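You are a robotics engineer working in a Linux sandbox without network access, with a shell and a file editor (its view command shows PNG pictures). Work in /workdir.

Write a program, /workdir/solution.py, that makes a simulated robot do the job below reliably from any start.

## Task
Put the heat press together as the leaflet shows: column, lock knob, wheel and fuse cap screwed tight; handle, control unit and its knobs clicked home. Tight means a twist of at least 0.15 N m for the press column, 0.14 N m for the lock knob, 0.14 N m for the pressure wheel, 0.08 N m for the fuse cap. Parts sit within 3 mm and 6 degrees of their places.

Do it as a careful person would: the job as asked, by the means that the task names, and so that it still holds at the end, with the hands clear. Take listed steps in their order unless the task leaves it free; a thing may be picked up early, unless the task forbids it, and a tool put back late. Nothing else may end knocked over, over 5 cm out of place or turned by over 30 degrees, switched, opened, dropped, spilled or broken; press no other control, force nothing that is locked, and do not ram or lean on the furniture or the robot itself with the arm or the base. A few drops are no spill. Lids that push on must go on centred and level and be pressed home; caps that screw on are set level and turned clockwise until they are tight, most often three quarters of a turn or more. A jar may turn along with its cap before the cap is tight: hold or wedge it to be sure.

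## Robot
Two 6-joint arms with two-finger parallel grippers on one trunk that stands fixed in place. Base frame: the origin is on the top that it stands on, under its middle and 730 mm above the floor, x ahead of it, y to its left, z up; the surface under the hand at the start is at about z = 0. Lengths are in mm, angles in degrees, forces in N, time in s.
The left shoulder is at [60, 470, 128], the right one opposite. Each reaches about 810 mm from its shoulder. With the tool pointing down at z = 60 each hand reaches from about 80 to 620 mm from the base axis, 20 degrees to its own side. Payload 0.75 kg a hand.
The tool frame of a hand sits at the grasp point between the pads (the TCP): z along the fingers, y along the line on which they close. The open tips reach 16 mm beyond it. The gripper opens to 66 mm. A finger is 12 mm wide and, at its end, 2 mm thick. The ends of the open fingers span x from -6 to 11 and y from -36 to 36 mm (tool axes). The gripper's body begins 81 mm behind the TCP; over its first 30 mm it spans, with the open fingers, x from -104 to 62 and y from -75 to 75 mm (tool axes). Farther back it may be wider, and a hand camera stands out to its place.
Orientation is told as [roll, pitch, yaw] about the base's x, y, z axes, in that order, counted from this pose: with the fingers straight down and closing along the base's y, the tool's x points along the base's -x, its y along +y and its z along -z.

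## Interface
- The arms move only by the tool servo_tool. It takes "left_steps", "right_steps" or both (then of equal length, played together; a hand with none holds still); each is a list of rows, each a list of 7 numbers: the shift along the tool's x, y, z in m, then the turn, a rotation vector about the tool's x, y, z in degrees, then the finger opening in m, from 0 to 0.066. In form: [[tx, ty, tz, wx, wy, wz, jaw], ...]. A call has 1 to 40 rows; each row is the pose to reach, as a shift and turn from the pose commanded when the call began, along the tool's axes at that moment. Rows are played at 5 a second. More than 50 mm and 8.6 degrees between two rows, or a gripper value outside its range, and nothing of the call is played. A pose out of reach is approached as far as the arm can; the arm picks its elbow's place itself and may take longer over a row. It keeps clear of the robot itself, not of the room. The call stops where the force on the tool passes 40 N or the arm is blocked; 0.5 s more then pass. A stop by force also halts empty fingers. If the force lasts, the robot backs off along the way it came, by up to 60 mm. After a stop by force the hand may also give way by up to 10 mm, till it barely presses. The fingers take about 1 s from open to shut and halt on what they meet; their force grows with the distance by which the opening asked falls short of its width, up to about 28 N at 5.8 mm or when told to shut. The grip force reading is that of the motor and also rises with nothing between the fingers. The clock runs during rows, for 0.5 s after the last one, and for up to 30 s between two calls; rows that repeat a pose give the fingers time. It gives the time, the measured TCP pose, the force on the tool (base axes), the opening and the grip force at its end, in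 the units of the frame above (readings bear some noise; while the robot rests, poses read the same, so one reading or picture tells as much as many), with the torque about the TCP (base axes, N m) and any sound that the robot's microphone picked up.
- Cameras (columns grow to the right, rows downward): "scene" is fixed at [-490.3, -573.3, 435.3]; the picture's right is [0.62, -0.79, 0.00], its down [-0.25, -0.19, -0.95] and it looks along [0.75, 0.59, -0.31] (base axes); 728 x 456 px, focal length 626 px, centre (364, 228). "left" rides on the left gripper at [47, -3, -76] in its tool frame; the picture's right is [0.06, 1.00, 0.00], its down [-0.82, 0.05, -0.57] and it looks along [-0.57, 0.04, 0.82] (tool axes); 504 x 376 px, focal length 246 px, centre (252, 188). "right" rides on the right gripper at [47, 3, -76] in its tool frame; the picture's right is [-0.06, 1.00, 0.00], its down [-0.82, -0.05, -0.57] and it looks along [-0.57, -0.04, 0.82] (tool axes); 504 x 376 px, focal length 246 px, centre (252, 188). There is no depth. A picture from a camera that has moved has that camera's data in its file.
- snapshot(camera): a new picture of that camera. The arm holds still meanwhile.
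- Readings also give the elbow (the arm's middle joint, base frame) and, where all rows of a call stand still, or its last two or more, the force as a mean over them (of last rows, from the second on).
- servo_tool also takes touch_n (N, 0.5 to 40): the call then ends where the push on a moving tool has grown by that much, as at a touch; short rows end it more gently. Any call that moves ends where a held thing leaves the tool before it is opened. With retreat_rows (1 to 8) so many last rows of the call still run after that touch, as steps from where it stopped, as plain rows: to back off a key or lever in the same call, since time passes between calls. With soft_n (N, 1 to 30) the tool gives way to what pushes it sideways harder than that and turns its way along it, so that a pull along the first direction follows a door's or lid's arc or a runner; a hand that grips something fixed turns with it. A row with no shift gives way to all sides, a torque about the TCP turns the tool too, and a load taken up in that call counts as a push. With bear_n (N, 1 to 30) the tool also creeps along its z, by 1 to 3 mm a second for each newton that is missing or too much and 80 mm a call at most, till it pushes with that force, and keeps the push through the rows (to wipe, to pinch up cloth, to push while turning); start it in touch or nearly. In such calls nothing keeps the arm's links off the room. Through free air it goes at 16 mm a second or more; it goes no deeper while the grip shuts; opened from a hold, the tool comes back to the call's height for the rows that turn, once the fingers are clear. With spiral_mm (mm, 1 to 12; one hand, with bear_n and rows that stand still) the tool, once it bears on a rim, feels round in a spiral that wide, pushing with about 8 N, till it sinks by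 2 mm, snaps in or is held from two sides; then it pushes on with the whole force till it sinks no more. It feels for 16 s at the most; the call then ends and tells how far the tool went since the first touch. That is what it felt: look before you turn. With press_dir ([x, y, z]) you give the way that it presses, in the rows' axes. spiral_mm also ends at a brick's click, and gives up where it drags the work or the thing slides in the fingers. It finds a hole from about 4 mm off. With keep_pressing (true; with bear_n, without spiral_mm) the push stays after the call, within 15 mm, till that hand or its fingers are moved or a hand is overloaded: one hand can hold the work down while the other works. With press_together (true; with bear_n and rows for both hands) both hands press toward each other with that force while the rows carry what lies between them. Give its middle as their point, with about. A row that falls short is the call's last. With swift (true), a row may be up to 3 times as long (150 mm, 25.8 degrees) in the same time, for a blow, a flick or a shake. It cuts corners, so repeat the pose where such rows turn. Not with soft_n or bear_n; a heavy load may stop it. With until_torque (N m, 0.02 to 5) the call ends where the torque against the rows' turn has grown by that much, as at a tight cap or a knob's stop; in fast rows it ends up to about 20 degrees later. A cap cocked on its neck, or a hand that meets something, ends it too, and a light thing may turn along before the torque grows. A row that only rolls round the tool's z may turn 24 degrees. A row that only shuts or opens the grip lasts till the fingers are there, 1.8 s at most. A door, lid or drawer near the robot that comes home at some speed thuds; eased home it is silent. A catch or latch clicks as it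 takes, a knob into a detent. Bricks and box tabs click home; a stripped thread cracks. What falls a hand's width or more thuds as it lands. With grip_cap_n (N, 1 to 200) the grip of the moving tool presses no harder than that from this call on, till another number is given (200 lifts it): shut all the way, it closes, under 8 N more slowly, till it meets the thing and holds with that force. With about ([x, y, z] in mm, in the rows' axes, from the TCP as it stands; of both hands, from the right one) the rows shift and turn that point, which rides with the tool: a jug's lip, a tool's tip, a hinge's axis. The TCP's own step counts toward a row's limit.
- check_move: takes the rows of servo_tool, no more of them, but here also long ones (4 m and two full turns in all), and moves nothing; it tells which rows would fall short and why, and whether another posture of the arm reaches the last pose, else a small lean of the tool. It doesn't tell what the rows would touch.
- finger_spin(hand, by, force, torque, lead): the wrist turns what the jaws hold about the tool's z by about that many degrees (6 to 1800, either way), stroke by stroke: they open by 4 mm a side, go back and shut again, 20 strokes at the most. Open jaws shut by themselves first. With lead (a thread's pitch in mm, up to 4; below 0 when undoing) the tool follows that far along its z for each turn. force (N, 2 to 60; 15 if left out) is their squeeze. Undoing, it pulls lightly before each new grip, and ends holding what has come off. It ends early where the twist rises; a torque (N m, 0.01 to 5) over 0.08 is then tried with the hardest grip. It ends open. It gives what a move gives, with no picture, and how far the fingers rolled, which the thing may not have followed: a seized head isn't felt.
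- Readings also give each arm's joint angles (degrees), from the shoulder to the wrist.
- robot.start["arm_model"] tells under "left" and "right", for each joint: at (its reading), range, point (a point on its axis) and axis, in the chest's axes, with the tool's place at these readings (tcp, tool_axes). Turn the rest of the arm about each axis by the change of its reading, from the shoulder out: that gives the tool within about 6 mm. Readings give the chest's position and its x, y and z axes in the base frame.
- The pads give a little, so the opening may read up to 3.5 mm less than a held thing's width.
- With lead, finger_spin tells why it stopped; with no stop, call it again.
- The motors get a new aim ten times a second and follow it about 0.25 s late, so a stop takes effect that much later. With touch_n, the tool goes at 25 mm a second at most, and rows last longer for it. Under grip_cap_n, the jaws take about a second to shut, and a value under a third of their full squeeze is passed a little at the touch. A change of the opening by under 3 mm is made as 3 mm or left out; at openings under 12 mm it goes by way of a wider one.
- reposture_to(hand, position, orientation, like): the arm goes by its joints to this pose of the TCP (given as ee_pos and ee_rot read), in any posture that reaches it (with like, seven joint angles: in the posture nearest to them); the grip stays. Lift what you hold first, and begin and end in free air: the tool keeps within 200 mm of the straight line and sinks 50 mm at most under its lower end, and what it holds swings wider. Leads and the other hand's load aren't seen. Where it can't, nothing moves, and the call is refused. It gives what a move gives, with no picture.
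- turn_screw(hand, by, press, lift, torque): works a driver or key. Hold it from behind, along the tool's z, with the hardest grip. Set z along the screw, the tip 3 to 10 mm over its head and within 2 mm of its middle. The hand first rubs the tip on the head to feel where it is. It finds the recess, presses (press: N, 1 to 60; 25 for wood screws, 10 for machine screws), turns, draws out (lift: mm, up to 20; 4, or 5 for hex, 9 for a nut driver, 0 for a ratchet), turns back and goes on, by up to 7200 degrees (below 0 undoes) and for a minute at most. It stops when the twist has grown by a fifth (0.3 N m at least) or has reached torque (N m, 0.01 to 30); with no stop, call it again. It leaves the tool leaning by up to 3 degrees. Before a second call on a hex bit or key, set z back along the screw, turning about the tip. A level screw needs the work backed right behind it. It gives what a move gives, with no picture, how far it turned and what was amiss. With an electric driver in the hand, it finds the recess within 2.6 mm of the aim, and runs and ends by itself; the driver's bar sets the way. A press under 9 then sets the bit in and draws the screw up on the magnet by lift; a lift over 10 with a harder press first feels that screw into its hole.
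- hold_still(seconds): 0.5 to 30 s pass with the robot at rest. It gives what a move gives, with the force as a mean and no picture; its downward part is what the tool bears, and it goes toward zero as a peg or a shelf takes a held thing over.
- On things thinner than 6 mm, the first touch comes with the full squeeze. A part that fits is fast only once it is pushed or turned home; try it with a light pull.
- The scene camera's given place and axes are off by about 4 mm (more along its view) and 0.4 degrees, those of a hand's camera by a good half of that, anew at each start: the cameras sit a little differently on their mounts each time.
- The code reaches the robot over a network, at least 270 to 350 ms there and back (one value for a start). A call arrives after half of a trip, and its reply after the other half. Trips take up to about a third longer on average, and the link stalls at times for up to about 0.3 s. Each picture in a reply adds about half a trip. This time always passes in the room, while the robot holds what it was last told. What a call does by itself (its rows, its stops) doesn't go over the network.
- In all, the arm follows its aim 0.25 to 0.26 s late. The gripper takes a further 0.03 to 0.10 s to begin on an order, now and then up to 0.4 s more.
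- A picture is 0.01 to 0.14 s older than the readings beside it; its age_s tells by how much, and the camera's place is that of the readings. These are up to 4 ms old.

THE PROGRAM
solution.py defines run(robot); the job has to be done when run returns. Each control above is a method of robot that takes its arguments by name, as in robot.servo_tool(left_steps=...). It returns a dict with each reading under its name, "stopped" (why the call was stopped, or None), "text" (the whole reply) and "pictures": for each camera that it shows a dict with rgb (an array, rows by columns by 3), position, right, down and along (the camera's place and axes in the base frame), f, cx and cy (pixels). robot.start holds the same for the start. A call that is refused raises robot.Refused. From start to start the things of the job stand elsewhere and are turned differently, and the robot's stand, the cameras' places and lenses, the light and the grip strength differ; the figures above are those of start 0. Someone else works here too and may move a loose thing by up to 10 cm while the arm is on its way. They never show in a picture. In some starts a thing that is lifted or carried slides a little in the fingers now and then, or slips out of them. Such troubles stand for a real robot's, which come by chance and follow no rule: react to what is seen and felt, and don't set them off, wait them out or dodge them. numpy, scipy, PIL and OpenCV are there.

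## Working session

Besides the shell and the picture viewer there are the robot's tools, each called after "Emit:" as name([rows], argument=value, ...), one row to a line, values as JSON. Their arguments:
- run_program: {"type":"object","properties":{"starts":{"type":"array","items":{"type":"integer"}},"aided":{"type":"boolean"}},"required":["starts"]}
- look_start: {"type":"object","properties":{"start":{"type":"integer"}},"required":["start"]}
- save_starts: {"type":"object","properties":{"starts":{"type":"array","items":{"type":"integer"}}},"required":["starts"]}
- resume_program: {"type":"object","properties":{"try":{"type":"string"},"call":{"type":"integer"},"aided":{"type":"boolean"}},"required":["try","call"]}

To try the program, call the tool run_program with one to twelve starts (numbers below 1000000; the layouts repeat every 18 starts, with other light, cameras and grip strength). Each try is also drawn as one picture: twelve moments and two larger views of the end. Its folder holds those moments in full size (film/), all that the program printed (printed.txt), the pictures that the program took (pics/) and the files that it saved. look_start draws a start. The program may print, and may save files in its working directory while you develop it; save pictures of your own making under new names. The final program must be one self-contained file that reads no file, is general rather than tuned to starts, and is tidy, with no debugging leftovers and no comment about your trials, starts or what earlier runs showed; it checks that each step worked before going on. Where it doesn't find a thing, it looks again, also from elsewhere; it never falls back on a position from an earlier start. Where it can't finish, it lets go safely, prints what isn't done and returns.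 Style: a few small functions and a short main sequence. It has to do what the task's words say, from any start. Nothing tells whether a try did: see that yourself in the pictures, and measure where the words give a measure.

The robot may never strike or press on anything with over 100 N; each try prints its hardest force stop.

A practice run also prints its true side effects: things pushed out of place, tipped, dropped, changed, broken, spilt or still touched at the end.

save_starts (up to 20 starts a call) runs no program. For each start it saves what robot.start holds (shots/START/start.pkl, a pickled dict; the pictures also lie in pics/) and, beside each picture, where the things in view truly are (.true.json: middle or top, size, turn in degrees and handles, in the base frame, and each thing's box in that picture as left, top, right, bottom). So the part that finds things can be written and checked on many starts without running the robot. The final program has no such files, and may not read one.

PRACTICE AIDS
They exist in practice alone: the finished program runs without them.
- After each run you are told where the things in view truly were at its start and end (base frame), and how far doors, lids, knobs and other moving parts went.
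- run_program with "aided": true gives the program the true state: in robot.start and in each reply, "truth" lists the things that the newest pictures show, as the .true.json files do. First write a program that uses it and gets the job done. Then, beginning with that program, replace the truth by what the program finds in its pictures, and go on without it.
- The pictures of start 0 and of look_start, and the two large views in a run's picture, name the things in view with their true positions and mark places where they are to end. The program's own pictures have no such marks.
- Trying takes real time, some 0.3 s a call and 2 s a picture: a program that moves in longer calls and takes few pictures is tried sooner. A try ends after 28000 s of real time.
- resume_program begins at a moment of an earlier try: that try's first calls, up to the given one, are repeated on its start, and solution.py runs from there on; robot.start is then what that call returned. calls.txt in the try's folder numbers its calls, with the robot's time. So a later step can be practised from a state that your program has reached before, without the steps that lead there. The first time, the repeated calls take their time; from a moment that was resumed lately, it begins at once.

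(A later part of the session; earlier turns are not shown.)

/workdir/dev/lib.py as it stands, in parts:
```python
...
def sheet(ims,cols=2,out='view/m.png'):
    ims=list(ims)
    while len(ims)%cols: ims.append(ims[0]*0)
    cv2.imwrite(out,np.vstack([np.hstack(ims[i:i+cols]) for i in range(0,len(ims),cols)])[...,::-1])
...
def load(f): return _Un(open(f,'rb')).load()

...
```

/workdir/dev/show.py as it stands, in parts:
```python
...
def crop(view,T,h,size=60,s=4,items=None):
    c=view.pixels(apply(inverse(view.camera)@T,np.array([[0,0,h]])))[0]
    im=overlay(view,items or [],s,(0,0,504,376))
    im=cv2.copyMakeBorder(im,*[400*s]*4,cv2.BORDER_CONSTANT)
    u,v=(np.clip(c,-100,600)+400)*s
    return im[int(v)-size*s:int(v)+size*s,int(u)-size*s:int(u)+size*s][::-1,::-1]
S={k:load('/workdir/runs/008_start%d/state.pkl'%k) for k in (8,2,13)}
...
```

```bash
cd /workdir; cat src/f_scene.py src/g_plan.py src/h_work.py
```

```text
# ---------------------------------------------------------------- where things are

SIGHT_SIGMAS = (.25, .25, .4, .2, .2, .15)


class Scene:
    """The parts' poses and the arms' errors, kept together in one Kalman filter."""

    def __init__(self, robot):
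        self.hands = [Hand(robot, side) for side in SIGN]
        self.poses, self.fixtures, self.in_stand, self.fitted = {}, [], set(), [BASE]
        self.slots = {hand: 18 * k + np.arange(18) for k, hand in enumerate(self.hands)}
        self.slots.update({part: 36 + 6 * k + np.arange(6) for k, part in enumerate(PARTS)})
        self.covariance = np.diag(np.r_[ERROR_SIGMAS, ERROR_SIGMAS, np.zeros(6 * len(PARTS))] ** 2)

    def shape(self, part):
        return part.shape + list(part.stand) * (part in self.in_stand)

    def placed(self, but=None):
        return [(self.shape(part), frame) for part, frame in self.poses.items() if part is not but]

    def loosen(self, thing, covariance):
        self.covariance[np.ix_(self.slots[thing], self.slots[thing])] += covariance

    def put(self, part, frame, sigmas):
        """Takes a part to be at a pose, whatever was known of it before."""
        self.poses[part] = frame
        self.covariance[self.slots[part]] = self.covariance[:, self.slots[part]] = 0
        self.loosen(part, spread(sigmas, frame))

    def correct(self, jacobian, doubt, guess, result):
        """Spreads what a fit found over all that is estimated."""
        gain = np.linalg.solve(doubt, jacobian @ self.covariance).T
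        step = gain @ to_twist(inverse(guess) @ result.pose)
        left = np.linalg.inv(np.linalg.inv(doubt) + result.information)
        self.covariance -= gain @ (doubt - left) @ gain.T
        self.covariance = (self.covariance + self.covariance.T) / 2
        for hand in self.hands:
            hand.errors = hand.errors + step[self.slots[hand]]
        for part, frame in self.poses.items():
            self.poses[part] = frame @ from_twist(step[self.slots[part]])

    def sight_fingers(self, view):
        """Fixes the camera's place on the gripper from where the picture shows the fingertips."""
        hand, tool = view.hand, view.tool
        view.hidden[:] = 1
        view.hidden[90:240, 70:-70] = 0
        jacobian = np.zeros((6, len(self.covariance)))
        jacobian[:, self.slots[hand][12:]] = -hand.error_jacobian(view.q, tool)[:, 12:]
        doubt = jacobian @ self.covariance @ jacobian.T + spread((.3, .3, .4, .2, .2, .2))
        result = fit(view, [finger(side, view.opening) for side in (1, -1)], tool, doubt)
        if result.quality > .6:
            self.correct(jacobian, doubt, tool, result)
        view.hidden = view.finger_mask()
        return result.quality > .6

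    def sight(self, view, part, least=.55):
        """Looks for a part near where it should be and, if it is there, learns from that."""
        hand, guess = view.hand, self.poses[part]
        jacobian = np.zeros((6, len(self.covariance)))
        jacobian[:, self.slots[part]] = np.eye(6)
        jacobian[:, self.slots[hand]] = -hand.error_jacobian(view.q, guess)
        eye = (inverse(guess) @ view.camera)[:3, 3]
        depth = np.r_[eye * norm(eye) * .6 / (view.focal * np.ptp(part.corners[:, 0])), 0, 0, 0]
        doubt = jacobian @ self.covariance @ jacobian.T + spread(SIGHT_SIGMAS) + np.outer(depth, depth)
        others = self.placed(but=part) + self.fixtures
        if hand.load:
            others.append((hand.load.shape, view.tool @ hand.grasp))
        result = fit(view, self.shape(part), guess, doubt, others)
        if result.quality > least:
            self.correct(jacobian, doubt, guess, result)
        seen(self, view, part, guess, result)  #D
        return result.quality > least


# ---------------------------------------------------------------- keeping clear

PAD_POINT = np.array([4., 0., 9.])      # where the fingers hold a part, in the tool's frame
MARGINS, MARGIN_COSTS = (1, 3, 7), np.array([1000, 5, 1.5])
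ROBOT_FEET = [drum("black", 110, 0, 700)] + [
    drum("black", diameter, 0, height, at[:2])
    for at in SHOULDER.values() for diameter, height in ((220, 25), (130, 150))]


class Relief:
    """How high things stand on each cell of 2 mm, and within a few margins round it."""

    def __init__(self, placed):
        heights = np.zeros((900, 550), np.float32)
        hulls = [apply(frame, solid.corners) for shape, frame in placed for solid in shape]
        for corners in sorted(hulls, key=lambda corners: corners[:, 2].max()):
            cv2.fillConvexPoly(heights, cv2.convexHull(self.cells(corners)), corners[:, 2].max())
        self.layers = np.array([
            cv2.dilate(heights, cv2.getStructuringElement(cv2.MORPH_ELLIPSE, (2 * k + 1,) * 2))
            for k in MARGINS])

    @staticmethod
    def cells(points):
        return np.clip((points[:, :2] + (200, 900)) / 2, 0, (549, 899)).round().astype(np.int32)

    def cost(self, points):
        """Nothing for points in the open, 1000 and more if any is in or next to a thing."""
        x, y = self.cells(points).T
        inside = (self.layers[:, y, x] > points[:, 2]).sum(1)
        return MARGIN_COSTS @ ((inside > 0) + inside / 20)


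def lattice(xs, ys, zs):
    return np.array(list(product(xs, ys, zs)), float)


GRIPPER_BODY = np.vstack([
    lattice(np.linspace(-30, 30, 5), np.linspace(-76, 76, 11), (-78, -95, -112)),
    lattice(np.linspace(-106, -40, 6), np.linspace(-26, 26, 5), (-78, -100, -140)),
    lattice((36, 50, 64), (-18, 0, 18), (-66, -85, -105)),
    lattice((-38, 0, 38), (-38, 0, 38), (-130, -160, -190, -220))])


def hand_points(opening):
    """Points all over the hand, in the tool's frame."""
    x, y, z = lattice(np.linspace(0, 1, 5), (0, .5, 1), (0, .08, .17, .3, .45, .6, .8, 1)).T
    blade = np.c_[-6 - 20 * z + x * (17 + 35 * z), opening / 2 + 7 * z + y * (2 + 28 * z), 15 - 78 * z]
    return np.vstack([blade, blade * (1, -1, 1), GRIPPER_BODY])


def relief_for(scene, hand, but=None):
    other = scene.hands[1 - scene.hands.index(hand)]
    return Relief([*scene.placed(but), *scene.fixtures, (ROBOT_FEET, np.eye(4)),
                   ([drum("black", 200, 0, 600, other.tool[:2, 3])], np.eye(4))])


def travel(scene, hand, tool):
    """Swings the hand to a pose, with the arm raised on the way as far as things call for."""
    relief, goal, points = relief_for(scene, hand), hand.posture(tool), hand_points(hand.width)
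    if not within_range(goal):
        raise Trouble(f"the {hand.side} hand cannot get there")
    if hand.load:
        points = np.vstack([points, apply(hand.grasp, hand.load.corners)])

    def route(first, second):
        stops = [hand.q, hand.q - first * np.eye(6)[1], goal - second * np.eye(6)[1], goal]
        return list(zip(stops, stops[1:]))

    def risk(lifts):
        tools = [hand.frames(q)[-1] for leg in route(*lifts) for q in hand.between(*leg, 15)]
        return sum(relief.cost(apply(frame, points)) + .05 * relief.cost(apply(frame, points) - 15 * UP)
                   for frame in tools)

    best = np.inf, (0, 0)
    for lifts in sorted(product((0, 4, 9, 16, 26, 38), repeat=2), key=sum):
        if 2 * sum(lifts) < best[0]:
            best = min(best, (risk(lifts) + 2 * sum(lifts), lifts))
    if best[0] > 100: P("   travel risk", best)  #D
    if hand.follow([q for leg in route(*best[1]) for q in hand.between(*leg)] or [goal]):
        raise Trouble(f"the {hand.side} hand met something on its way")


# ---------------------------------------------------------------- choosing grasps

@dataclass
class Plan:
    """A hand, the part's pose in its tool frame, and the part's poses where it is taken and left."""
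    cost: float
    hand: Hand
    grasp: np.ndarray
    source: np.ndarray
    goal: np.ndarray


def grasp_of(part, lean, side=0):
    """The part's pose in the frame of a tool that leans from its axis by so much."""
    hold = part.hold + 3 * abs(np.sin(lean * RAD))
    return inverse(shift(z=hold) @ turn(z=side) @ turn(y=-lean) @ TOOL_DOWN @ pose(-PAD_POINT))


def grasps(part):
    sides = (0, 90) if part is HEAD else (0, 180) if part.turns == 1 else (0,)
    return [grasp_of(part, lean, side) for side, lean in product(sides, range(-80, 81, 10))]


def stance_cost(hand, relief, tool, points, rise):
    """How awkward it is for the hand to come down to a pose from so far above it."""
    postures = [hand.posture(shift(z=height) @ tool) for height in (0, rise)]
    if not all(map(comfortable, postures)) or np.abs(postures[0] - postures[1]).max() > 60:
        return np.inf
    q = postures[1]
    return (relief.cost(apply(tool, points)) + angle_between(tool[:3, 2], -UP) / 2
            + 100 * abs(tool[2, 1]) + abs(q[3]) / 15 + abs(q[5]) / 30 + max(40 - q[2], 0) / 2)


def plan_move(scene, part, source, goal, hands):
    """The least awkward way for one of the hands to bring a part from one pose to another."""
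    plans, points = [], hand_points(min(part.width + 12, 66))
    spins = [turn(z=360 * k / part.turns) for k in range(part.turns)]
    for hand in hands:
        relief = relief_for(scene, hand, but=part)
        for grasp in grasps(part):
            ends = [min(((stance_cost(hand, relief, end @ spin @ inverse(grasp), points, rise),
                          end @ spin) for spin in spins), key=lambda entry: entry[0])
                    for end, rise in ((source, headroom(part)), (goal, max(part.travel + 18, headroom(part))))]
            plans.append(Plan(ends[0][0] + ends[1][0], hand, grasp, ends[0][1], ends[1][1]))
    return min(plans, key=lambda plan: plan.cost)


def headroom(part):
    """How far the hand must rise from its grip to be clear of the part."""
    return part.height - part.hold + 25


def plan_strokes(scene, part):
    """The hand, grasp and run of headings that allow the longest clockwise stroke on a part."""
    plans, points = [], hand_points(min(part.width + 14, 66))
    axis = pose(scene.poses[part][:3, 3])
    for hand in scene.hands:
        relief = relief_for(scene, hand, but=part)
        headings = heading(axis[:3, 3] - SHOULDER[hand.side]) + np.arange(161, -162, -7)
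        for lean in range(0, 50, 10):
            grasp = grasp_of(part, lean)
            for free, run in groupby(headings, lambda angle: 1000 > stance_cost(
                    hand, relief, axis @ turn(z=angle) @ inverse(grasp), points, headroom(part))):
                run = list(run)
                plans.append((free * len(run) / (1 + lean / 20), hand, grasp, run))
    return max(plans, key=lambda plan: plan[0])[1:]


# ---------------------------------------------------------------- taking and leaving parts

def sight_load(scene, hand, view, sigmas):
    """Measures how the held part sits in the fingers; sigmas are along and about the tool's axes."""
    part, guess = hand.load, view.tool @ hand.grasp
    lever = np.array([to_twist(inverse(hand.grasp) @ pose(PAD_POINT) @ from_twist(step)
                               @ pose(-PAD_POINT) @ hand.grasp) for step in np.eye(6)]).T
    result = fit(view, part.shape, guess, lever @ spread(sigmas) @ lever.T, scene.placed())
    seen(scene, view, part, guess, result, "load")  #D
    if result.quality > .5:
        hand.grasp = inverse(view.tool) @ result.pose
    return result.quality > .5


def pick(scene, part, plan):
    hand, spin = plan.hand, inverse(scene.poses[part]) @ plan.source

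    def tool(height):
        return shift(z=height) @ scene.poses[part] @ spin @ inverse(plan.grasp)

    hand.jaw = min(part.width + 12, 66)
    travel(scene, hand, tool(headroom(part)))
    if not scene.sight(hand.look(), part):
        raise Trouble(f"the {part.name} is not where it was")
    hand.line(tool(0), pace=10)
    hand.settle(apply(tool(0), PAD_POINT), PAD_POINT, .7)
    scene.sight(hand.look(), part)
    P("   at grasp", to_twist(inverse(tool(0)) @ hand.tool))  #D
    hand.set_jaw(0, grip_cap_n=8 if part is PAD else 200)
    P("   width", hand.width, "moved", to_twist(inverse(tool(0)) @ hand.tool))  #D
    hand.load, hand.grasp = part, inverse(hand.tool) @ scene.poses[part]
    if part in scene.in_stand:
        scene.fixtures.append((part.stand, scene.poses[part]))
        scene.in_stand.remove(part)
    del scene.poses[part]
    sight_load(scene, hand, hand.look(), (.2, 1, .1, .7, .3, .7))
    hand.line(shift(z=30) @ hand.tool, pace=8)
    sight_load(scene, hand, hand.look(), (.1, .4, .1, .7, 1.5, .5))
```

```bash
cd /workdir; cat dev/mk.sh dev/hooks.py dev/aid.py dev/ex.py dev/e8.py dev/mont.py
```

```text
#!/bin/bash
# usage: dev/mk.sh [dev files...]  -> solution.py = src/* + hooks + files ; always refreshes dev/lib.py (src + hooks)
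cd /workdir; cat src/*.py dev/hooks.py > dev/lib.py; cat dev/lib.py "$@" > solution.py; python3 -m py_compile solution.py
# ======== dev hooks (not part of the final program)
import pickle as _pk, time as _time, os as _os
np.set_printoptions(suppress=True,linewidth=220,precision=2)
_out=None
def P(*a):
    global _out
    if _out is None: _out=open('out.txt','w')
    print(*a,file=_out,flush=True)
class Rec:
    def __init__(s,r): s._r=r; s.start=r.start; s.Refused=r.Refused; s.n=0; s.log=[('start',{},r.start)]; s.truth={t['name']:t for t in r.start.get('truth') or []}
    def __getattr__(s,k):
        f=getattr(s._r,k)
        def g(**kw):
            s.n+=1
            try: d=f(**kw)
            except s.Refused as e: P('   REFUSED',s.n,k,str(e)[:300]); raise
            s.log.append((k,kw,d)); s.truth.update({t['name']:t for t in d.get('truth') or []})
            x=[l for l in d['text'].split('\n') if not l.startswith(('right_','left_','chest','left joints','right joints','truth','time_s','taken','stops so far'))]
            if x: P('   [%d %s t=%s]'%(s.n,k,d.get('time_s')),' / '.join(x)[:400])
            return d
        return g
    def __reduce__(s): return (dict,())
    def dump(s): _pk.dump(s.log,open('rec.pkl','wb'))
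def tpose(robot,name):
    t=robot.truth[name]; return shift(t['centre'][0],t['centre'][1],t['foot_top_z'][0])@turn(z=t['yaw'])
def tstr(robot,name):
    t=robot.truth.get(name); return t and '%s %s yaw %s tilt %s z %s'%(name,t['centre'],t['yaw'],t['tilt'],t['foot_top_z'])
def overlay(view,items,s=2,crop=(0,0,504,260),others=(),text=''):
    im=view.image*(1-.5*(cv2.morphologyEx(view.hidden,cv2.MORPH_GRADIENT,np.ones((2,2)))[...,None]*np.array([-4,1,1])))
    im=cv2.resize(np.clip(im,0,255).astype(np.uint8),None,fx=s,fy=s,interpolation=cv2.INTER_CUBIC); C=inverse(view.camera)
    for i,(shape,T) in enumerate(items):
        o=visible_outline(view,shape,C@T,[(a,C@b) for a,b in list(others)+items[:i]+items[i+1:]])
        if len(o.points)<2: continue
        g,sc=nearest_edges(view,o,1.5)
        for uv,a,b in zip(o.pixels,g,sc): cv2.circle(im,tuple(np.round(((uv+.5)*s-.5)*8).astype(int).tolist()),6,(0,255,0) if b>.25 and abs(a)<1 else (255,0,255),-1,cv2.LINE_AA,3)
    im=im[int(crop[1]*s):int(crop[3]*s),int(crop[0]*s):int(crop[2]*s)].copy()
    if text: cv2.rectangle(im,(0,0),(7*len(text),13),(0,0,0),-1); cv2.putText(im,text,(1,10),0,.38,(255,255,0))
    return im
def sheet(ims,cols=2,out='view/m.png'):
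    ims=list(ims)
    while len(ims)%cols: ims.append(ims[0]*0)
    cv2.imwrite(out,np.vstack([np.hstack(ims[i:i+cols]) for i in range(0,len(ims),cols)])[...,::-1])
def _vget(s): d=dict(s.__dict__); d['image']=np.clip(d['image']*.85+.5,0,255).astype(np.uint8); return d
def _vset(s,d): s.__dict__.update(d); s.image=d['image'].astype(np.float32)/np.float32(.85)
View.__getstate__=_vget; View.__setstate__=_vset
class _Pk(_pk.Pickler):
    def persistent_id(s,o): return o.__name__ if isinstance(o,type) and globals().get(o.__name__) is o and o.__module__==View.__module__ else None
class _Un(_pk.Unpickler):
    def persistent_load(s,n): return globals()[n]
def save(o,f): _Pk(open(f,'wb')).dump(o)
def load(f): return _Un(open(f,'rb')).load()

_T={'base':'heat press base'}; _shots=[]; _robot=[None]
def truepose(part):
    t=_robot[0].truth.get(_T.get(part.name,part.name))
    if t is None: return None
    if t['tilt']>60: return pose(t['centre'])
    return shift(t['centre'][0],t['centre'][1],t['foot_top_z'][0])@turn(z=t['yaw']+(90 if part in(ARM,UNIT) else 0))
def pstr(T): return '(%.1f %.1f %.1f) yaw %.1f tilt %.1f'%(*T[:3,3],heading(T[:3,0]),angle_between(T[:3,2],UP))
def seen(scene,view,part,guess,result,what='see'):
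    r=_robot[0]; t=r.truth.get(_T.get(part.name,part.name)); T=scene.poses.get(part,result.pose)
    tr=' err %s tilt %s/%.1f'%(np.round(apply(T,(0,0,part.height/2))-t['centre'],1),t['tilt'],angle_between(T[:3,2],UP)) if t else ''
    P(' %d %s %s q%.2f n%d d%s%s'%(r.n,what,part.name,result.quality,result.count,np.round(to_twist(inverse(guess)@result.pose),1),tr))
    _os.makedirs('o',exist_ok=True)
    cv2.imwrite('o/%04d_%s_%s.jpg'%(r.n,what,part.name.split()[-1]),overlay(view,[(scene.shape(part),result.pose)],1.5,(0,0,504,300),text='%d %s %s %.2f'%(r.n,what,part.name,result.quality))[...,::-1])
def _pid(s,o):
    if isinstance(o,Part): return 'part:'+o.name
    return o.__name__ if isinstance(o,type) and globals().get(o.__name__) is o and o.__module__==View.__module__ else None
_Pk.persistent_id=_pid
_Un.persistent_load=lambda s,n: next(p for p in PARTS if p.name==n[5:]) if n.startswith('part:') else globals()[n]
def checkpoint(scene,tag):
    r=_robot[0]; P('== CHECKPOINT',tag,'call',r.n); _os.makedirs('ck',exist_ok=True); save((scene,r.truth,r.n),'ck/%d.pkl'%r.n)
def begin(robot,resume=None):
    robot=_robot[0]=Rec(robot)
    if not resume: return robot,Scene(robot)
    scene,robot.truth,robot.n=load('/workdir/runs/%s/ck/%d.pkl'%resume)
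    for h in scene.hands: h.robot=robot
    return robot,scene

def played(h,rows):
    with open('plays.txt','a') as f: print(_robot[0].n,SIGN[h.side],PARTS.index(h.load) if h.load else 0,*np.round(np.r_[rows[max(len(rows)-5,0)],rows[-1],h.q],3),file=f)
_ms=[]
def settling(miss,k,tol):
    if k==0: _ms.clear()
    _ms.append('%.1f'%norm(miss))
    if norm(miss)<tol and k>0 or k==6: P('   settle',*_ms)
def toolpose(p,yaw,tilt=0,roll=0,spin=0): return pose(p)@turn(z=yaw)@turn(y=-tilt)@turn(x=roll)@turn(z=spin)@TOOL_DOWN
def viewpose(h,target,dist,spin,tilt=0,roll=0,off=17):
    T=toolpose(target,heading(np.array(target)-SHOULDER[h.side]),tilt,roll,spin)
    return T@pose(-(np.array([47,0,-76])+dist*np.array([-np.sin(off*RAD),0,np.cos(off*RAD)])))
def park(h): return toolpose([300,-580*SIGN[h.side],260],-20*SIGN[h.side])
def from_truth(scene):
    tr=scene.hands[0].robot.truth
    for p in PARTS:
        T=truepose(p)
        if T is not None and p not in scene.poses:
            scene.put(p,T,(.5,.5,.3,.1,.1,.5) if p is BASE else (3,3,.3,.2,.2,2))
            if p.stand: scene.in_stand.add(p)
    scene.fixtures=[([box('pale',1200,100,0,900,(300,-790))],np.eye(4))]
    for n in ('platen tray','control tray'):
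        if n in tr: t=tr[n]; scene.fixtures.append(([box('pale',260,320,0,5),*rim('pale',260,320,5,5,t['size'][2])],shift(*t['centre'][:2])@turn(z=t['yaw'])))
    t=tr.get('heat press leaflet')
    if t: scene.fixtures.append(([box('pale',193-k*24,420,0,(k+1)*33.2) for k in range(8)],shift(*t['centre'][:2])))
def startup(scene):
    from_truth(scene)
    for h in scene.hands: h.take_command(); travel(scene,h,park(h))
    for h in scene.hands:
        n=0
        for dist,spin,tilt,roll in ((300,0,15,0),(270,-70,10,15),(250,-140,15,-10),(260,0,30,-20),(270,70,5,-15),(250,140,15,15)):
            for extra in range(0,50,5):
                T=viewpose(h,scene.poses[BASE][:3,3]+[0,0,15],dist,spin,tilt+extra,roll)
                if comfortable(h.posture(T)) and T[2,3]>120 and T[0,3]<410: break
            else: continue
            travel(scene,h,T); v=h.look(); from_truth(scene)
            if n<2: P('fingers',scene.sight_fingers(v))
            n+=1; scene.sight(v,BASE)
            if n<3: scene.loosen(h,np.diag((ERROR_SIGMAS*.15*(np.arange(18)<12))**2))
        P(h.errors); travel(scene,h,park(h))
    checkpoint(scene,'calibrated')
def tr(robot,h,*parts):
    v=h.look()
    for p in parts: P('   TRUE',tstr(robot,_T.get(p.name,p.name)))
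    return v
def above(scene,part,plan,h,height):
    spin=inverse(scene.poses[part.carrier]@part.seat)@plan.goal; spin=turn(z=round(heading(spin[:3,0])/15)*15)
    goal=lambda z=0: shift(z=z)@scene.poses[part.carrier]@part.seat@spin
    travel(scene,h,goal(height)@inverse(h.grasp))
    v=h.look(); sight_load(scene,h,v,(.1,.2,.1,.5,1.5,.5)); scene.sight(v,BASE)
    return goal
def state(h,goal,tag=''): P('  ',tag,'part-goal',to_twist(inverse(goal())@h.tool@h.grasp),'F',h.force,'w',h.width)
def screw(robot,scene,part,seg=12):
    h,grasp,run=plan_strokes(scene,part); P('strokes',h.side,angle_between(grasp[:3,2],-UP),len(run)*7)
    for o in scene.hands:
        if o is not h and norm(o.tool[:3,3]-park(o)[:3,3])>30: travel(scene,o,park(o))
    axis=pose(scene.poses[part][:3,3]); total=0; op=min(part.width+14,66)
    tool=lambda a,tot: shift(z=-tot/360*(2 if part is COLUMN else 1.5))@axis@turn(z=a)@inverse(grasp)
    h.jaw=op; travel(scene,h,shift(z=headroom(part))@tool(run[0],0)); h.line(tool(run[0],0),pace=10); tight=False
    while total<2300 and not tight:
        h.settle(axis[:3,3],PAD_POINT,.6); h.set_jaw(0)
        for i in range(1,len(run),seg):
            s=h.follow([h.posture(tool(a,total+run[0]-a)) for a in run[i:i+seg]],until_torque=part.twist); tw=-h.torque@h.tool[:3,2]
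            h.look(); t=robot.truth
            P('  %d tw %.2f'%(total+run[0]-run[i:i+seg][-1],tw),'F',h.force,'w',h.width,t[part.name]['yaw'],t[part.name]['foot_top_z'],t[part.name]['tilt'],'base',t['heat press base']['yaw'],t['heat press base']['centre'][:2])
            if s or tw>.22: tight=True; break
        if tight:
            for k in range(3):
                h.follow([h.posture(axis@turn(z=-3)@inverse(axis)@h.tool)],rest=2); h.look(); P('   more tw %.2f'%(-h.torque@h.tool[:3,2]),robot.truth[part.name]['yaw'],robot.truth['heat press base']['yaw'])
        total+=run[0]-run[-1]; h.set_jaw(op)
        if not tight: h.follow([h.posture(tool(a,total)) for a in run[::-1][1:]])
    h.line(shift(z=headroom(part))@h.tool)
def do(robot,scene,part):
    plan=plan_move(scene,part,scene.poses[part],scene.poses[part.carrier]@part.seat,scene.hands); h=plan.hand
    P('#####',part.name,h.side,'cost %.0f lean %.0f'%(plan.cost,angle_between(plan.grasp[:3,2],-UP)))
    for o in scene.hands:
        if o is not h and norm(o.tool[:3,3]-park(o)[:3,3])>30: travel(scene,o,park(o))
    pick(scene,part,plan)
    goal=above(scene,part,plan,h,part.travel+18); z=lambda: (inverse(goal())@h.tool@h.grasp)[2,3]
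    h.line(goal(part.travel+7)@inverse(h.grasp),pace=5); P('   droop %.1f'%(part.travel+7-z())); pt=h.grasp[:3,3]
    for k in range(8):
        lv=h.levers(pt)[1]; off=rotation(UP*137.5*k)[0]*.6*k**.5
        h.settle(goal()[:3,3]+off+lv/lv[2]*(z()-part.travel),pt); a=z(); h.dip(a-part.travel+4); state(h,goal,'peck %d from %.1f'%(k,a))
        if k==0: tr(robot,h,part,part.carrier)
        if z()<part.travel-1.5 or part.travel<2: break
        h.dip(-5)
    log=[]; c=z()
    while c>-20:
        c-=3 if c<9 or c>part.travel-22 else min(15,c-6); h.line(goal(c)@inverse(h.grasp),pace=3,rest=1); log.append('%.0f:%.1f(%.0f)'%(c,z(),h.force[2]))
        if z()-c>(14 if part.clicks else 3): break
    P('  ',*log); state(h,goal); tr(robot,h,part,part.carrier)
    T=h.tool@h.grasp; h.set_jaw(min(part.width+10,66)); h.load=None; scene.put(part,T,(1,1,1.5,1,1,.1 if part.round else 1))
    h.line(shift(z=max(headroom(part),part.travel+10))@h.tool,pace=15); scene.sight(tr(robot,h,part),part)
    if part.twist:
        checkpoint(scene,'set '+part.name); screw(robot,scene,part); scene.put(part,shift(z=-4)@scene.poses[part],(1,1,4,.5,.5,.1)); scene.sight(tr(robot,h,part),part)
    checkpoint(scene,part.name)
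def run(robot):
    robot,scene=begin(robot,('016_start6',197))
    for h in scene.hands: h.weight=0
    for part in LEAFLET_ORDER[3:9]: do(robot,scene,part)
import sys,glob,numpy as np
from PIL import Image,ImageDraw
def mont(files,out,cols=3,rot=False,scale=1,crop=None):
    ims=[]
    for f in files:
        im=Image.open(f).convert('RGB')
        if crop: im=im.crop(crop)
        if rot: im=im.rotate(180)
        if scale!=1: im=im.resize((int(im.width*scale),int(im.height*scale)),Image.LANCZOS)
        d=ImageDraw.Draw(im); lab='/'.join([f.split('/')[1][-12:],f.split('/')[-1][:-4]]) if f.count('/')>1 else f
        d.rectangle((0,0,6*len(lab)+4,12),fill=(0,0,0)); d.text((2,0),lab,fill=(255,255,0)); ims.append(im)
    w=max(i.width for i in ims);h=max(i.height for i in ims)
    M=Image.new('RGB',(w*min(cols,len(ims)),h*((len(ims)+cols-1)//cols)))
    for k,i in enumerate(ims): M.paste(i,(w*(k%cols),h*(k//cols)))
    M.save(out)
if __name__=='__main__':
    import argparse
    a=argparse.ArgumentParser();a.add_argument('files',nargs='+');a.add_argument('-o',default='view/m.png');a.add_argument('-c',type=int,default=3);a.add_argument('-r',action='store_true');a.add_argument('-s',type=float,default=1);a.add_argument('--crop',default=None)
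    a=a.parse_args(); mont(a.files,a.o,a.c,a.r,a.s,tuple(map(int,a.crop.split(','))) if a.crop else None)
```

View /workdir/start0/pics/000_scene.png

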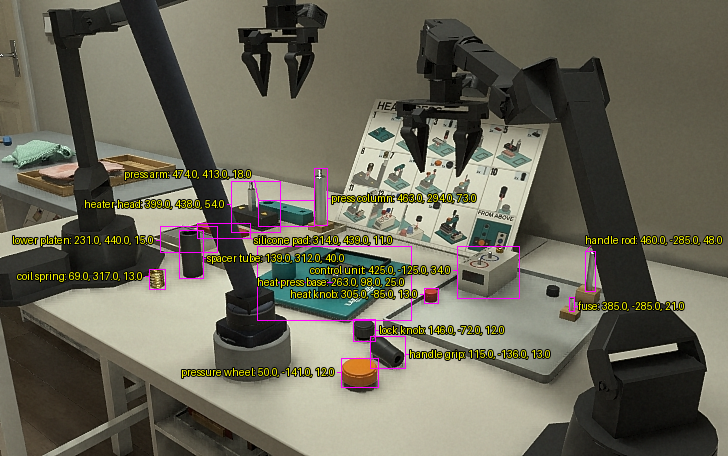

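```bash
cd /workdir; ls runs/017_start6 runs/017_start6/o runs/005_start13 runs/005_start13/pics | head -150; cat runs/017_start6/out.txt | tail -60
```

```text
runs/005_start13:
calls.txt
film
film.png
log.pkl
pics
printed.txt
solution.py

runs/005_start13/pics:
000_left.json
000_left.png
000_right.json
000_right.png
000_scene.json
000_scene.png
003_left.json
003_left.png
006_left.json
006_left.png
008_left.json
008_left.png
011_left.json
011_left.png
013_left.json
013_left.png
017_left.json
017_left.png
019_left.json
019_left.png
022_left.json
022_left.png
025_left.json
025_left.png
027_left.json
027_left.png
031_left.json
031_left.png
033_left.json
033_left.png
036_left.json
036_left.png
039_left.json
039_left.png
041_left.json
041_left.png
045_left.json
045_left.png
047_left.json
047_left.png
050_left.json
050_left.png
053_left.json
053_left.png
055_left.json
055_left.png
059_left.json
059_left.png
061_left.json
061_left.png
064_left.json
064_left.png
067_left.json
067_left.png
069_left.json
069_left.png
073_left.json
073_left.png
075_left.json
075_left.png
078_left.json
078_left.png
081_left.json
081_left.png
083_left.json
083_left.png
087_left.json
087_left.png
089_left.json
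089_left.png
091_left.json
091_left.png
094_left.json
094_left.png
096_left.json
096_left.png
101_right.json
101_right.png
103_right.json
103_right.png
106_right.json
106_right.png
108_right.json
108_right.png
111_right.json
111_right.png
114_right.json
114_right.png
116_right.json
116_right.png
119_right.json
119_right.png
121_right.json
121_right.png
124_right.json
124_right.png
127_right.json
127_right.png
129_right.json
129_right.png
131_right.json
131_right.png
134_right.json
134_right.png
136_right.json
136_right.png
140_right.json
140_right.png
142_right.json
142_right.png
144_right.json
144_right.png
147_right.json
147_right.png
149_right.json
149_right.png
152_right.json
152_right.png
154_right.json
154_right.png
157_right.json
157_right.png
159_right.json
159_right.png
161_right.json
161_right.png
165_right.json
165_right.png
167_right.json
167_right.png
169_right.json
169_right.png
172_right.json
172_right.png
174_right.json
174_right.png
177_right.json
177_right.png
179_right.json
179_right.png
   settle 2.5 1.4 1.4 0.5 0.3
   peck 0 from 20.3 part-goal [ 0.43  0.15 13.56 -0.44  1.13 -0.44] F [-3.3  3.9  2.3] w 43.8
   TRUE pressure wheel [290.0, 157.0, 177.0] yaw -52.0 tilt 1 z [165.0, 190.0]
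   TRUE press arm [345.0, 151.0, 138.0] yaw -96.0 tilt 1 z [124.0, 152.0]
   10:6.8(2) 7:4.7(4) 4:4.5(6) 1:4.1(9) -2:3.6(20)
    part-goal [ 1.58  0.01  3.63  0.03 -0.71  0.35] F [ 5.4 -3.2 20.1] w 43.8
   TRUE pressure wheel [290.0, 156.0, 168.0] yaw -51.0 tilt 2 z [156.0, 180.0]
   TRUE press arm [345.0, 151.0, 138.0] yaw -96.0 tilt 1 z [124.0, 152.0]
   TRUE pressure wheel [290.0, 156.0, 168.0] yaw -51.0 tilt 2 z [156.0, 181.0]
 340 see pressure wheel q0.67 n105 d[ 0.2  0.6 -0.   0.2  0.1 -0. ] err [-0.2 -0.5 -2.6] tilt 2/0.3
== CHECKPOINT set pressure wheel call 340
strokes left 0.00011459665254114654 329
   settle 1.8 0.4
  84 tw 0.05 F [-6.3  8.8  0.3] w 44.4 -135.0 [156.0, 180.0] 1 base -96.0 [330.0, 112.0]
  168 tw 0.05 F [  9.3 -11.    1.3] w 44.4 140.0 [155.0, 180.0] 2 base -96.0 [330.0, 112.0]
  252 tw 0.08 F [ 3.8 -5.   0. ] w 44.1 56.0 [155.0, 180.0] 1 base -96.0 [330.0, 112.0]
  322 tw 0.09 F [ 4.7 -8.1  0.4] w 44.1 -15.0 [155.0, 179.0] 2 base -96.0 [330.0, 112.0]
   settle 1.4 0.5
  406 tw 0.08 F [-3.6  8.  -0.6] w 44.8 -99.0 [155.0, 180.0] 2 base -96.0 [330.0, 112.0]
   [360 servo_tool t=733.7] stopped in row 3 (left hand): the torque grew by the amount asked; the commanded pose is now the measured one
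  490 tw 0.10 F [ 1.  -1.6 -0.7] w 44.8 -101.0 [155.0, 180.0] 1 base -96.0 [330.0, 112.0]
   more tw 0.08 -104.0 -96.0
   more tw 0.04 -107.0 -96.0
   more tw 0.04 -110.0 -96.0
   TRUE pressure wheel [290.0, 156.0, 167.0] yaw -110.0 tilt 2 z [155.0, 179.0]
 371 see pressure wheel q0.75 n101 d[ 0.6  0.   3.6  0.3 -0.   0. ] err [ 0.1 -0.9 -2.2] tilt 2/0.2
== CHECKPOINT pressure wheel call 371
##### lock knob left cost 22 lean 10
 373 see lock knob q0.82 n67 d[ 1.3  0.4 -0.8  0.   0.1 -0.1] err [-1.1 -0.9 -1.5] tilt 0/0.0
   settle 1.6 2.7 2.3 2.8 1.4 0.4
 380 see lock knob q0.75 n76 d[-0.4  0.  -1.   0.   0.   0.1] err [-1.  -0.8 -1.6] tilt 0/0.0
   at grasp [  3.46  -0.29 -21.65  -0.78   0.14   1.13]
   width 0.0 moved [  2.89  -0.78 -22.55  -0.75  -0.05   1.17]
 382 load lock knob q0.48 n43 d[-0.   0.2 -0.   0.1  0.   0. ] err [-1.  -0.6 -1.8] tilt 0/0.2
 384 load lock knob q0.17 n47 d[ 0.4  0.9 -0.1  0.9 -0.1  0.1] err [-1.5  1.5 20.3] tilt 0/0.3
 386 load lock knob q0.19 n42 d[-0.6  0.6 -0.   0.9  0.9 -0. ] err [346.5 236.7 186. ] tilt 0/1.3
 386 see base q0.98 n122 d[-0.2  0.2  0.1  0.   0.  -0. ] err [ 0.1 -0.3 -1. ] tilt 0/0.1
   droop -0.2
   settle 1.2 0.6 1.0 0.6 0.7 0.5 0.6
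   peck 0 from 23.5 part-goal [-0.61  0.52 13.54 -0.35  1.35 -0.23] F [-2.2  1.7  3.1] w 0.0
   TRUE lock knob [52.0, -92.0, 12.0] yaw -155.0 tilt 0 z [0.0, 23.0]
   TRUE press arm [345.0, 151.0, 138.0] yaw -96.0 tilt 1 z [124.0, 152.0]
   11:8.8(4) 8:4.9(5) 5:3.1(3) 2:3.2(4) -1:-2.3(1) -4:-6.1(4) -7:-9.2(4) -10:-9.9(3) -13:-16.0(3) -16:-16.7(-4) -19:-17.0(6) -22:-17.0(14)
    part-goal [  1.42   0.28 -17.02   0.06  -0.75   0.17] F [ 1.1 -0.8 13.5] w 0.0
   TRUE lock knob [52.0, -92.0, 12.0] yaw -155.0 tilt 0 z [0.0, 23.0]
   TRUE press arm [345.0, 151.0, 138.0] yaw -96.0 tilt 1 z [124.0, 152.0]
   TRUE lock knob [52.0, -92.0, 12.0] yaw -155.0 tilt 0 z [0.0, 23.0]
 412 see lock knob q0.00 n48 d[-0.1  0.1  0.  -0.  -0.   0. ] err [348.1 236.6 132. ] tilt 0/0.6
== CHECKPOINT set lock knob call 412
strokes left 0.00011459665254114654 329
   settle 1.1 0.6 0.6 0.6
  84 tw 0.11 F [-7.6  6.8  3.1] w 7.0 -155.0 [0.0, 23.0] 0 base -96.0 [330.0, 112.0]
   [421 servo_tool t=838.8] stopped in row 14 (left hand): the torque grew by the amount asked; the commanded pose is now the measured one
  168 tw -0.01 F [-3.9  3.5  1.2] w 7.0 -155.0 [0.0, 23.0] 0 base -96.0 [330.0, 112.0]
   more tw 0.08 -155.0 -96.0
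   more tw 0.10 -155.0 -96.0
   more tw 0.13 -155.0 -96.0
   TRUE lock knob [52.0, -92.0, 12.0] yaw -155.0 tilt 0 z [0.0, 23.0]
 432 see lock knob q0.00 n0 d[0. 0. 0. 0. 0. 0.] err [348.1 236.6 128. ] tilt 0/0.6
== CHECKPOINT lock knob call 432
```

```bash
cd /workdir; cat dev/show.py dev/dimfit.py dev/models.py; sed -n 370,384p runs/017_start6/plays.txt; grep -n "^37[2-9]\|^38[01]" runs/017_start6/plays.txt; ls runs/008_start2; cat dev/e6.py
```

```text
import sys; sys.path.insert(0,'/workdir/dev')
from lib_old import *
def crop(view,T,h,size=60,s=4,items=None):
    c=view.pixels(apply(inverse(view.camera)@T,np.array([[0,0,h]])))[0]
    im=overlay(view,items or [],s,(0,0,504,376))
    im=cv2.copyMakeBorder(im,*[400*s]*4,cv2.BORDER_CONSTANT)
    u,v=(np.clip(c,-100,600)+400)*s
    return im[int(v)-size*s:int(v)+size*s,int(u)-size*s:int(u)+size*s][::-1,::-1]
S={k:load('/workdir/runs/008_start%d/state.pkl'%k) for k in (8,2,13)}
if __name__=='__main__':
    for k,(hands,lm,views,truth) in S.items():
        from collections import Counter
        print(k,Counter(n for n,_,_ in views))
    for n,t in S[8][3].items(): print(n,t)
import sys; sys.path.insert(0,'/workdir/dev')
from show import *
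def edges_of(shape): return np.vstack([s.edges for s in shape])
def dimfit(make,dims,groups,fixed=(),iters=(6,4,3,2,2,1.5,1.5),sig=(.5,.5,.5,.15,.15,.15),psig=(3,3,.3,.2,.2,2),dsig=3,verbose=True):
    """groups: list of (T, [views])"""
    names=[k for k in dims if k not in fixed]; d0=dict(dims); dims=dict(dims)
    Ts=[T.copy() for T,_ in groups]; vs=[(g,v) for g,(T,V) in enumerate(groups) for v in V]
    tw=np.zeros((len(vs),6)); pw=np.zeros((len(Ts),6)); n=len(names); N=n+6*len(Ts)+6*len(vs)
    for reach in iters:
        shape=make(**dims); E=edges_of(shape)
        dE=[(edges_of(make(**{**dims,k:dims[k]+.01}))-E)/.01 for k in names]
        A=np.zeros((N,N)); b=np.zeros(N); q=[]
        for i,(g,v) in enumerate(vs):
            F=inverse(v.camera)@Ts[g]@from_twist(pw[g])@from_twist(tw[i])
            o=visible_outline(v,shape,F,[],2)
            if len(o.points)<8: q.append(0); continue
            gaps,sc=nearest_edges(v,o,reach); J=pixel_jacobian(v,F,o.points,o.normals)
            sp=E[:,3:6]-E[:,:3]; t=np.clip(((o.points[:,None]-E[:,:3])*sp).sum(2)/((sp**2).sum(1)+1e-9),0,1)
            e=norm(E[:,:3]+t[...,None]*sp-o.points[:,None],axis=2).argmin(1); t=t[np.arange(len(e)),e][:,None]
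            Jd=np.array([((d[e,:3]*(1-t)+d[e,3:6]*t)*J[:,:3]).sum(1) for d in dE]).T.reshape(len(e),n)
            idx=np.r_[0:n,n+6*g+np.arange(6),n+6*len(Ts)+6*i+np.arange(6)]; JJ=np.c_[Jd,J,J]
            w=sc**2/(1+(gaps/(reach*.4))**2)
            A[np.ix_(idx,idx)]+=JJ.T@(JJ*w[:,None]); b[idx]+=JJ.T@(w*gaps); q.append(np.mean(((abs(gaps)<1)&(sc>.25))[o.border]))
        x=np.r_[[dims[k]-d0[k] for k in names],pw.ravel(),tw.ravel()]
        pr=1/np.r_[[dsig]*n,np.tile(psig,len(Ts)),np.tile(sig,len(vs))]**2
        C=np.linalg.inv(A+np.diag(pr)); s=C@(b-pr*x)
        for k,z in zip(names,s): dims[k]+=z
        pw+=s[n:n+6*len(Ts)].reshape(-1,6); tw+=s[n+6*len(Ts):].reshape(-1,6)
    if verbose:
        print(' '.join('%s=%.1f(%.1f)'%(k,dims[k],C[i,i]**.5) for i,k in enumerate(names))); print(' q',np.round(q,2),'\n pose',pw.round(1).tolist(),'view rms',np.sqrt((tw**2).mean(0)))
    return dims,[(v,make(**dims),Ts[g]@from_twist(pw[g])@from_twist(tw[i])) for i,(g,v) in enumerate(vs)]
def groups(name,starts=(8,2,13),yaw=None):
    out=[]
    for k in starts:
        L=[(v,T) for m,v,T in S[k][2] if m==name]; T=L[-1][1]
        out.append((T,[v for v,t in L if norm(t-T)<.5]))
    return out
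def octagon(l,w,c,d=None):
    d=c if d is None else d
    x,y=l/2,w/2; return np.array([(x,y-d),(x-c,y),(c-x,y),(-x,y-d),(-x,d-y),(c-x,-y),(x-c,-y),(x,d-y)])
def pics(res,h,size,idx,px=380): return [cv2.resize(crop(res[i][0],res[i][2],h,size,max(2,px//size//2+1),[(res[i][1],res[i][2])]),(px,px),interpolation=cv2.INTER_AREA) for i in idx]
import sys; sys.path.insert(0,'/workdir/dev')
from dimfit import *
def col(D=23.8,z1=114,z2=119.5,d2=8.4,d=7.2,top=132,bw=40,bh=12): return [box('wood',bw,bw,-2,bh),drum('metal',D,bh,z1),drum('metal',D,z1,z2,top=d2),drum('metal',d,z2,top)]
def arm(W=40,L=150,c=5.2,e=9.3,H=26,y1=55,d1=24.4,d2=10.2,s=12.5): return [prism('teal',octagon(W,L,c,e),0,H),drum('hole',d1,H,H+.05,(0,y1)),drum('hole',d2,H,H+.05),box('hole',s,s,H,H+.05,(0,-y1))]
def head(L=112.4,W=50.2,z0=5,H=30,l=116,w=54,s=12,z1=85,d=6.5,top=97,t0=32.5,t1=47,tw=8.2): 
    tri=np.array([(t1,0),(t0,tw),(t0,-tw)])
    return [box('black',l,w,0,z0),box('black',L,W,z0,H),box('metal',s,s,H,z1),drum('metal',d,z1,top),prism('yellow',tri,H,H+.05),prism('yellow',-tri,H,H+.05)]
def platen(L=120,W=56,H=19): return [box('metal',L,W,0,H)]
def pad(L=113,W=49,H=12): return [box('red',L,W,0,H)]
def tube(D=35,H=79,d=26): return [drum('black',D,0,H),drum('hole',d,H,H+.05)]
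def spring(D=24,H=26): return [drum('gold',D,0,H)]
def unit_(W=56,L=110,H=45,x=0,y1=-35,y2=0,y3=37,D=30,d=26,s=6,top=57,F=13,f=8,hf=51):
    return [box('white',W,L,0,H),*[k for c,y in (('red',y1),('blue',y2)) for k in (drum(c,D,H,H+.05,(x,y)),drum('white',d,H,H+.1,(x,y)),drum('metal',s,H,top,(x,y)))],drum('gold',F,H,hf,(x,y3)),drum('hole',f,hf,hf+.05,(x,y3))]
def rod(D=10,H=85,bw=36,bh=20): return [box('wood',bw,bw,0,bh),drum('metal',D,bh,H)]
def fuse(D=6,H=32,bw=26,bh=14): return [box('wood',bw,bw,0,bh),drum('metal',D,bh,H)]
def tk(D=22,H=16): return [drum('blue',D,0,H)]
def hk(D=22,H=16): return [drum('red',D,0,H)]
def cap(D=21,H=14): return [drum('black',D,0,H)]
def lock(D=32,h=19,d=29,H=23): return [drum('black',D,0,h),drum('black',d,h,H)]
def wheel(D=46,h=19,d=43,H=23): return [drum('orange',D,0,h),drum('orange',d,h,H)]
def base(L=240,W=210,z0=5,z1=12.7,bx=-40,by=65,bd=41,bz=44.5,hd=15,py=-45,pl=69,pw=39,pz=42,tl=48,tw=21.6,tz=48.5,fx=78,fy=-10,fl=63.5,fw=117.5,wall=3.6,fz=19.5):
    B,Q=(bx,by),(bx,py)
    return [box("teal",L,W,z0,z1),drum("teal",bd,z1,bz,B),drum("hole",hd,bz,bz+.05,B),box("teal",pl,pw,z1,pz,Q),box("metal",tl,tw,pz,tz,Q),*rim("black",fl,fw,wall,z1,fz,(fx,fy))]
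M={'press column':col,'press arm':arm,'heater head':head,'lower platen':platen,'silicone pad':pad,'spacer tube':tube,'coil spring':spring,'control unit':unit_,'handle rod':rod,'fuse':fuse,'time knob':tk,'heat knob':hk,'fuse cap':cap,'lock knob':lock,'pressure wheel':wheel,'heat press base':base}
import inspect
DIMS={n:{k:float(p.default) for k,p in inspect.signature(f).parameters.items()} for n,f in M.items()}
121:372 -1 0 77.757 38.614 50.702 7.083 91.856 67.603 87.065 52.318 37.72 9.699 93.031 68.158 86.843 53.115 37.374 9.728 93.476 67.997
122:374 -1 0 87.062 52.767 38.797 9.509 91.66 67.54 87.217 53.496 42.228 9.308 87.61 66.948 87.031 54.449 41.077 9.489 88.528 67.141
123:375 -1 0 87.218 52.799 41.27 9.489 89.007 67.141 87.068 52.799 40.862 9.489 88.707 67.141 87.113 54.461 40.021 9.24 89.369 67.199
124:376 -1 0 87.309 52.811 40.368 9.24 89.99 67.199 87.159 52.811 39.959 9.24 89.69 67.199 87.15 54.486 38.836 9.244 90.763 67.225
125:377 -1 0 87.15 52.834 39.13 9.244 91.344 67.225 87.15 52.834 38.72 9.244 91.044 67.225 87.095 54.494 37.635 9.269 91.889 67.166
126:378 -1 0 87.293 52.842 38.001 9.269 92.548 67.166 87.143 52.842 37.591 9.269 92.248 67.166 87.138 54.536 37.107 9.189 92.817 66.987
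127:379 -1 0 87.138 52.884 36.687 9.446 93.484 66.987 87.138 52.884 36.687 9.266 93.184 66.987 87.131 54.476 36.913 9.166 93.384 67.019
128:381 -1 0 87.096 52.785 36.671 9.27 93.223 67.006 87.096 52.785 36.671 9.27 93.223 67.006 87.103 54.589 36.624 9.112 93.431 67.017
calls.txt
film
film.png
out.txt
pics
printed.txt
solution.py
state.pkl
def run(robot):
    robot=Rec(robot); views=[]; P(_os.getcwd(),_os.path.exists('/workdir/NOTES.md'))
    hands,lm=startup(robot,views)
    for h,names in zip(hands,(['press column','press arm','heater head','silicone pad','lower platen','spacer tube','coil spring'],['control unit','handle rod','fuse','time knob','fuse cap','heat knob','handle grip','lock knob','pressure wheel'])):
        for n in names:
            if n not in robot.truth: continue
            t=robot.truth[n]; c=np.array(t['centre']); top=t['foot_top_z'][1]; a=heading(c-SHOULDER[h.side])
            h.swing(toolpose([c[0],c[1],200],a)); views.append((n,h.look(),tpose(robot,n)))
            for spin,ht,back in ((0,50,45),(100,35,25),(-100,35,25),(0,25,0)):
                T=toolpose([c[0],c[1],max(top+ht,100 if h.side=='left' else 0)],a+spin)@shift(x=back)
                if not comfortable(h.posture(T)): continue
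                h.swing(T); m0=h.tool[:3,3]-T[:3,3]; k=robot.n
                if back==0: h.settle(T); P(n,'first',m0,'settled',h.tool[:3,3]-T[:3,3],robot.n-k,h.lag.ravel())
                views.append((n,h.look(),tpose(robot,n)))
                if back==0: P('   creep',h.tool[:3,3]-T[:3,3])
            h.line(toolpose([c[0],c[1],200],a),40)
        h.swing(toolpose([280,-400*SIGN[h.side],260],0))
    save((hands,lm,views,robot.truth),'state.pkl')
```

```bash
cd /workdir; python3 - <<'E'
import json
for s in (0,6):
    import glob
    seen={}
    for f in glob.glob(f'shots/{s}/pics/*.true.json'):
        d=json.load(open(f))
        for t in (d if isinstance(d,list) else d.get('things',d)):
            seen[t['name']]=t
    for n,t in seen.items(): 
        if s==6: print({k:v for k,v in t.items() if k not in('box',)})
E
```

```text
{'name': 'heat press base', 'centre': [330.0, 112.0, 25.0], 'size': [240.0, 210.0, 49.0], 'yaw': -96.0, 'tilt': 0, 'foot_top_z': [0.0, 49.0]}
{'name': 'lower platen', 'centre': [265.0, 425.0, 15.0], 'size': [120.0, 56.0, 19.0], 'yaw': 15.0, 'tilt': 0, 'foot_top_z': [5.0, 24.0]}
{'name': 'silicone pad', 'centre': [320.0, 335.0, 11.0], 'size': [113.0, 49.0, 12.0], 'yaw': -4.0, 'tilt': 0, 'foot_top_z': [5.0, 17.0]}
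{'name': 'heater head', 'centre': [400.0, 442.0, 54.0], 'size': [116.0, 54.0, 97.0], 'yaw': -90.0, 'tilt': 0, 'foot_top_z': [5.0, 102.0]}
{'name': 'coil spring', 'centre': [50.0, 328.0, 13.0], 'size': [24.0, 24.0, 26.0], 'yaw': 47.0, 'tilt': 0, 'foot_top_z': [0.0, 26.0]}
{'name': 'spacer tube', 'centre': [109.0, 264.0, 40.0], 'size': [35.0, 35.0, 79.0], 'yaw': 29.0, 'tilt': 0, 'foot_top_z': [0.0, 79.0]}
{'name': 'press arm', 'centre': [475.0, 417.0, 18.0], 'size': [40.0, 150.0, 26.0], 'yaw': 0.0, 'tilt': 0, 'foot_top_z': [5.0, 31.0]}
{'name': 'press column', 'centre': [465.0, 298.0, 73.0], 'size': [24.0, 24.0, 132.0], 'yaw': -90.0, 'tilt': 0, 'foot_top_z': [7.0, 139.0]}
{'name': 'lock knob', 'centre': [52.0, -92.0, 12.0], 'size': [32.0, 32.0, 23.0], 'yaw': -155.0, 'tilt': 0, 'foot_top_z': [0.0, 23.0]}
{'name': 'pressure wheel', 'centre': [264.0, -93.0, 17.0], 'size': [46.0, 46.0, 23.0], 'yaw': 34.0, 'tilt': 2, 'foot_top_z': [4.0, 29.0]}
{'name': 'handle rod', 'centre': [460.0, -285.0, 48.0], 'size': [10.0, 10.0, 85.0], 'yaw': -90.0, 'tilt': 0, 'foot_top_z': [5.0, 90.0]}
{'name': 'handle grip', 'centre': [124.0, -290.0, 13.0], 'size': [27.0, 27.0, 46.0], 'yaw': -98.0, 'tilt': 88, 'foot_top_z': [-2.0, 27.0]}
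{'name': 'control unit', 'centre': [425.0, -125.0, 34.0], 'size': [56.0, 110.0, 57.0], 'yaw': -90.0, 'tilt': 0, 'foot_top_z': [5.0, 62.0]}
{'name': 'heat knob', 'centre': [331.0, -108.0, 13.0], 'size': [22.0, 22.0, 16.0], 'yaw': 50.0, 'tilt': 0, 'foot_top_z': [5.0, 21.0]}
{'name': 'time knob', 'centre': [369.0, -180.0, 13.0], 'size': [22.0, 22.0, 16.0], 'yaw': -19.0, 'tilt': 0, 'foot_top_z': [5.0, 21.0]}
{'name': 'fuse cap', 'centre': [488.0, -369.0, 7.0], 'size': [21.0, 21.0, 14.0], 'yaw': -140.0, 'tilt': 0, 'foot_top_z': [0.0, 14.0]}
```

```bash
cd /workdir; cat > /tmp/v.py <<'E'
import sys; sys.path.insert(0,'/workdir/dev')
from show import *
ims=[]
for name,h,size in (('pressure wheel',12,60),('lock knob',12,48),('handle grip',12,55),('fuse cap',7,36)):
    n=0
    for k in (8,2,13):
        L=[(v,T) for m,v,T in S[k][2] if m==name]
        for v,T in L[1:3]:
            ims.append(cv2.resize(crop(v,T,h,size,3),(240,240),interpolation=cv2.INTER_AREA)); n+=1
    while n<6: ims.append(ims[0]*0); n+=1
sheet(ims,6)
E
python3 /tmp/v.py
```

```text
(no output)
```

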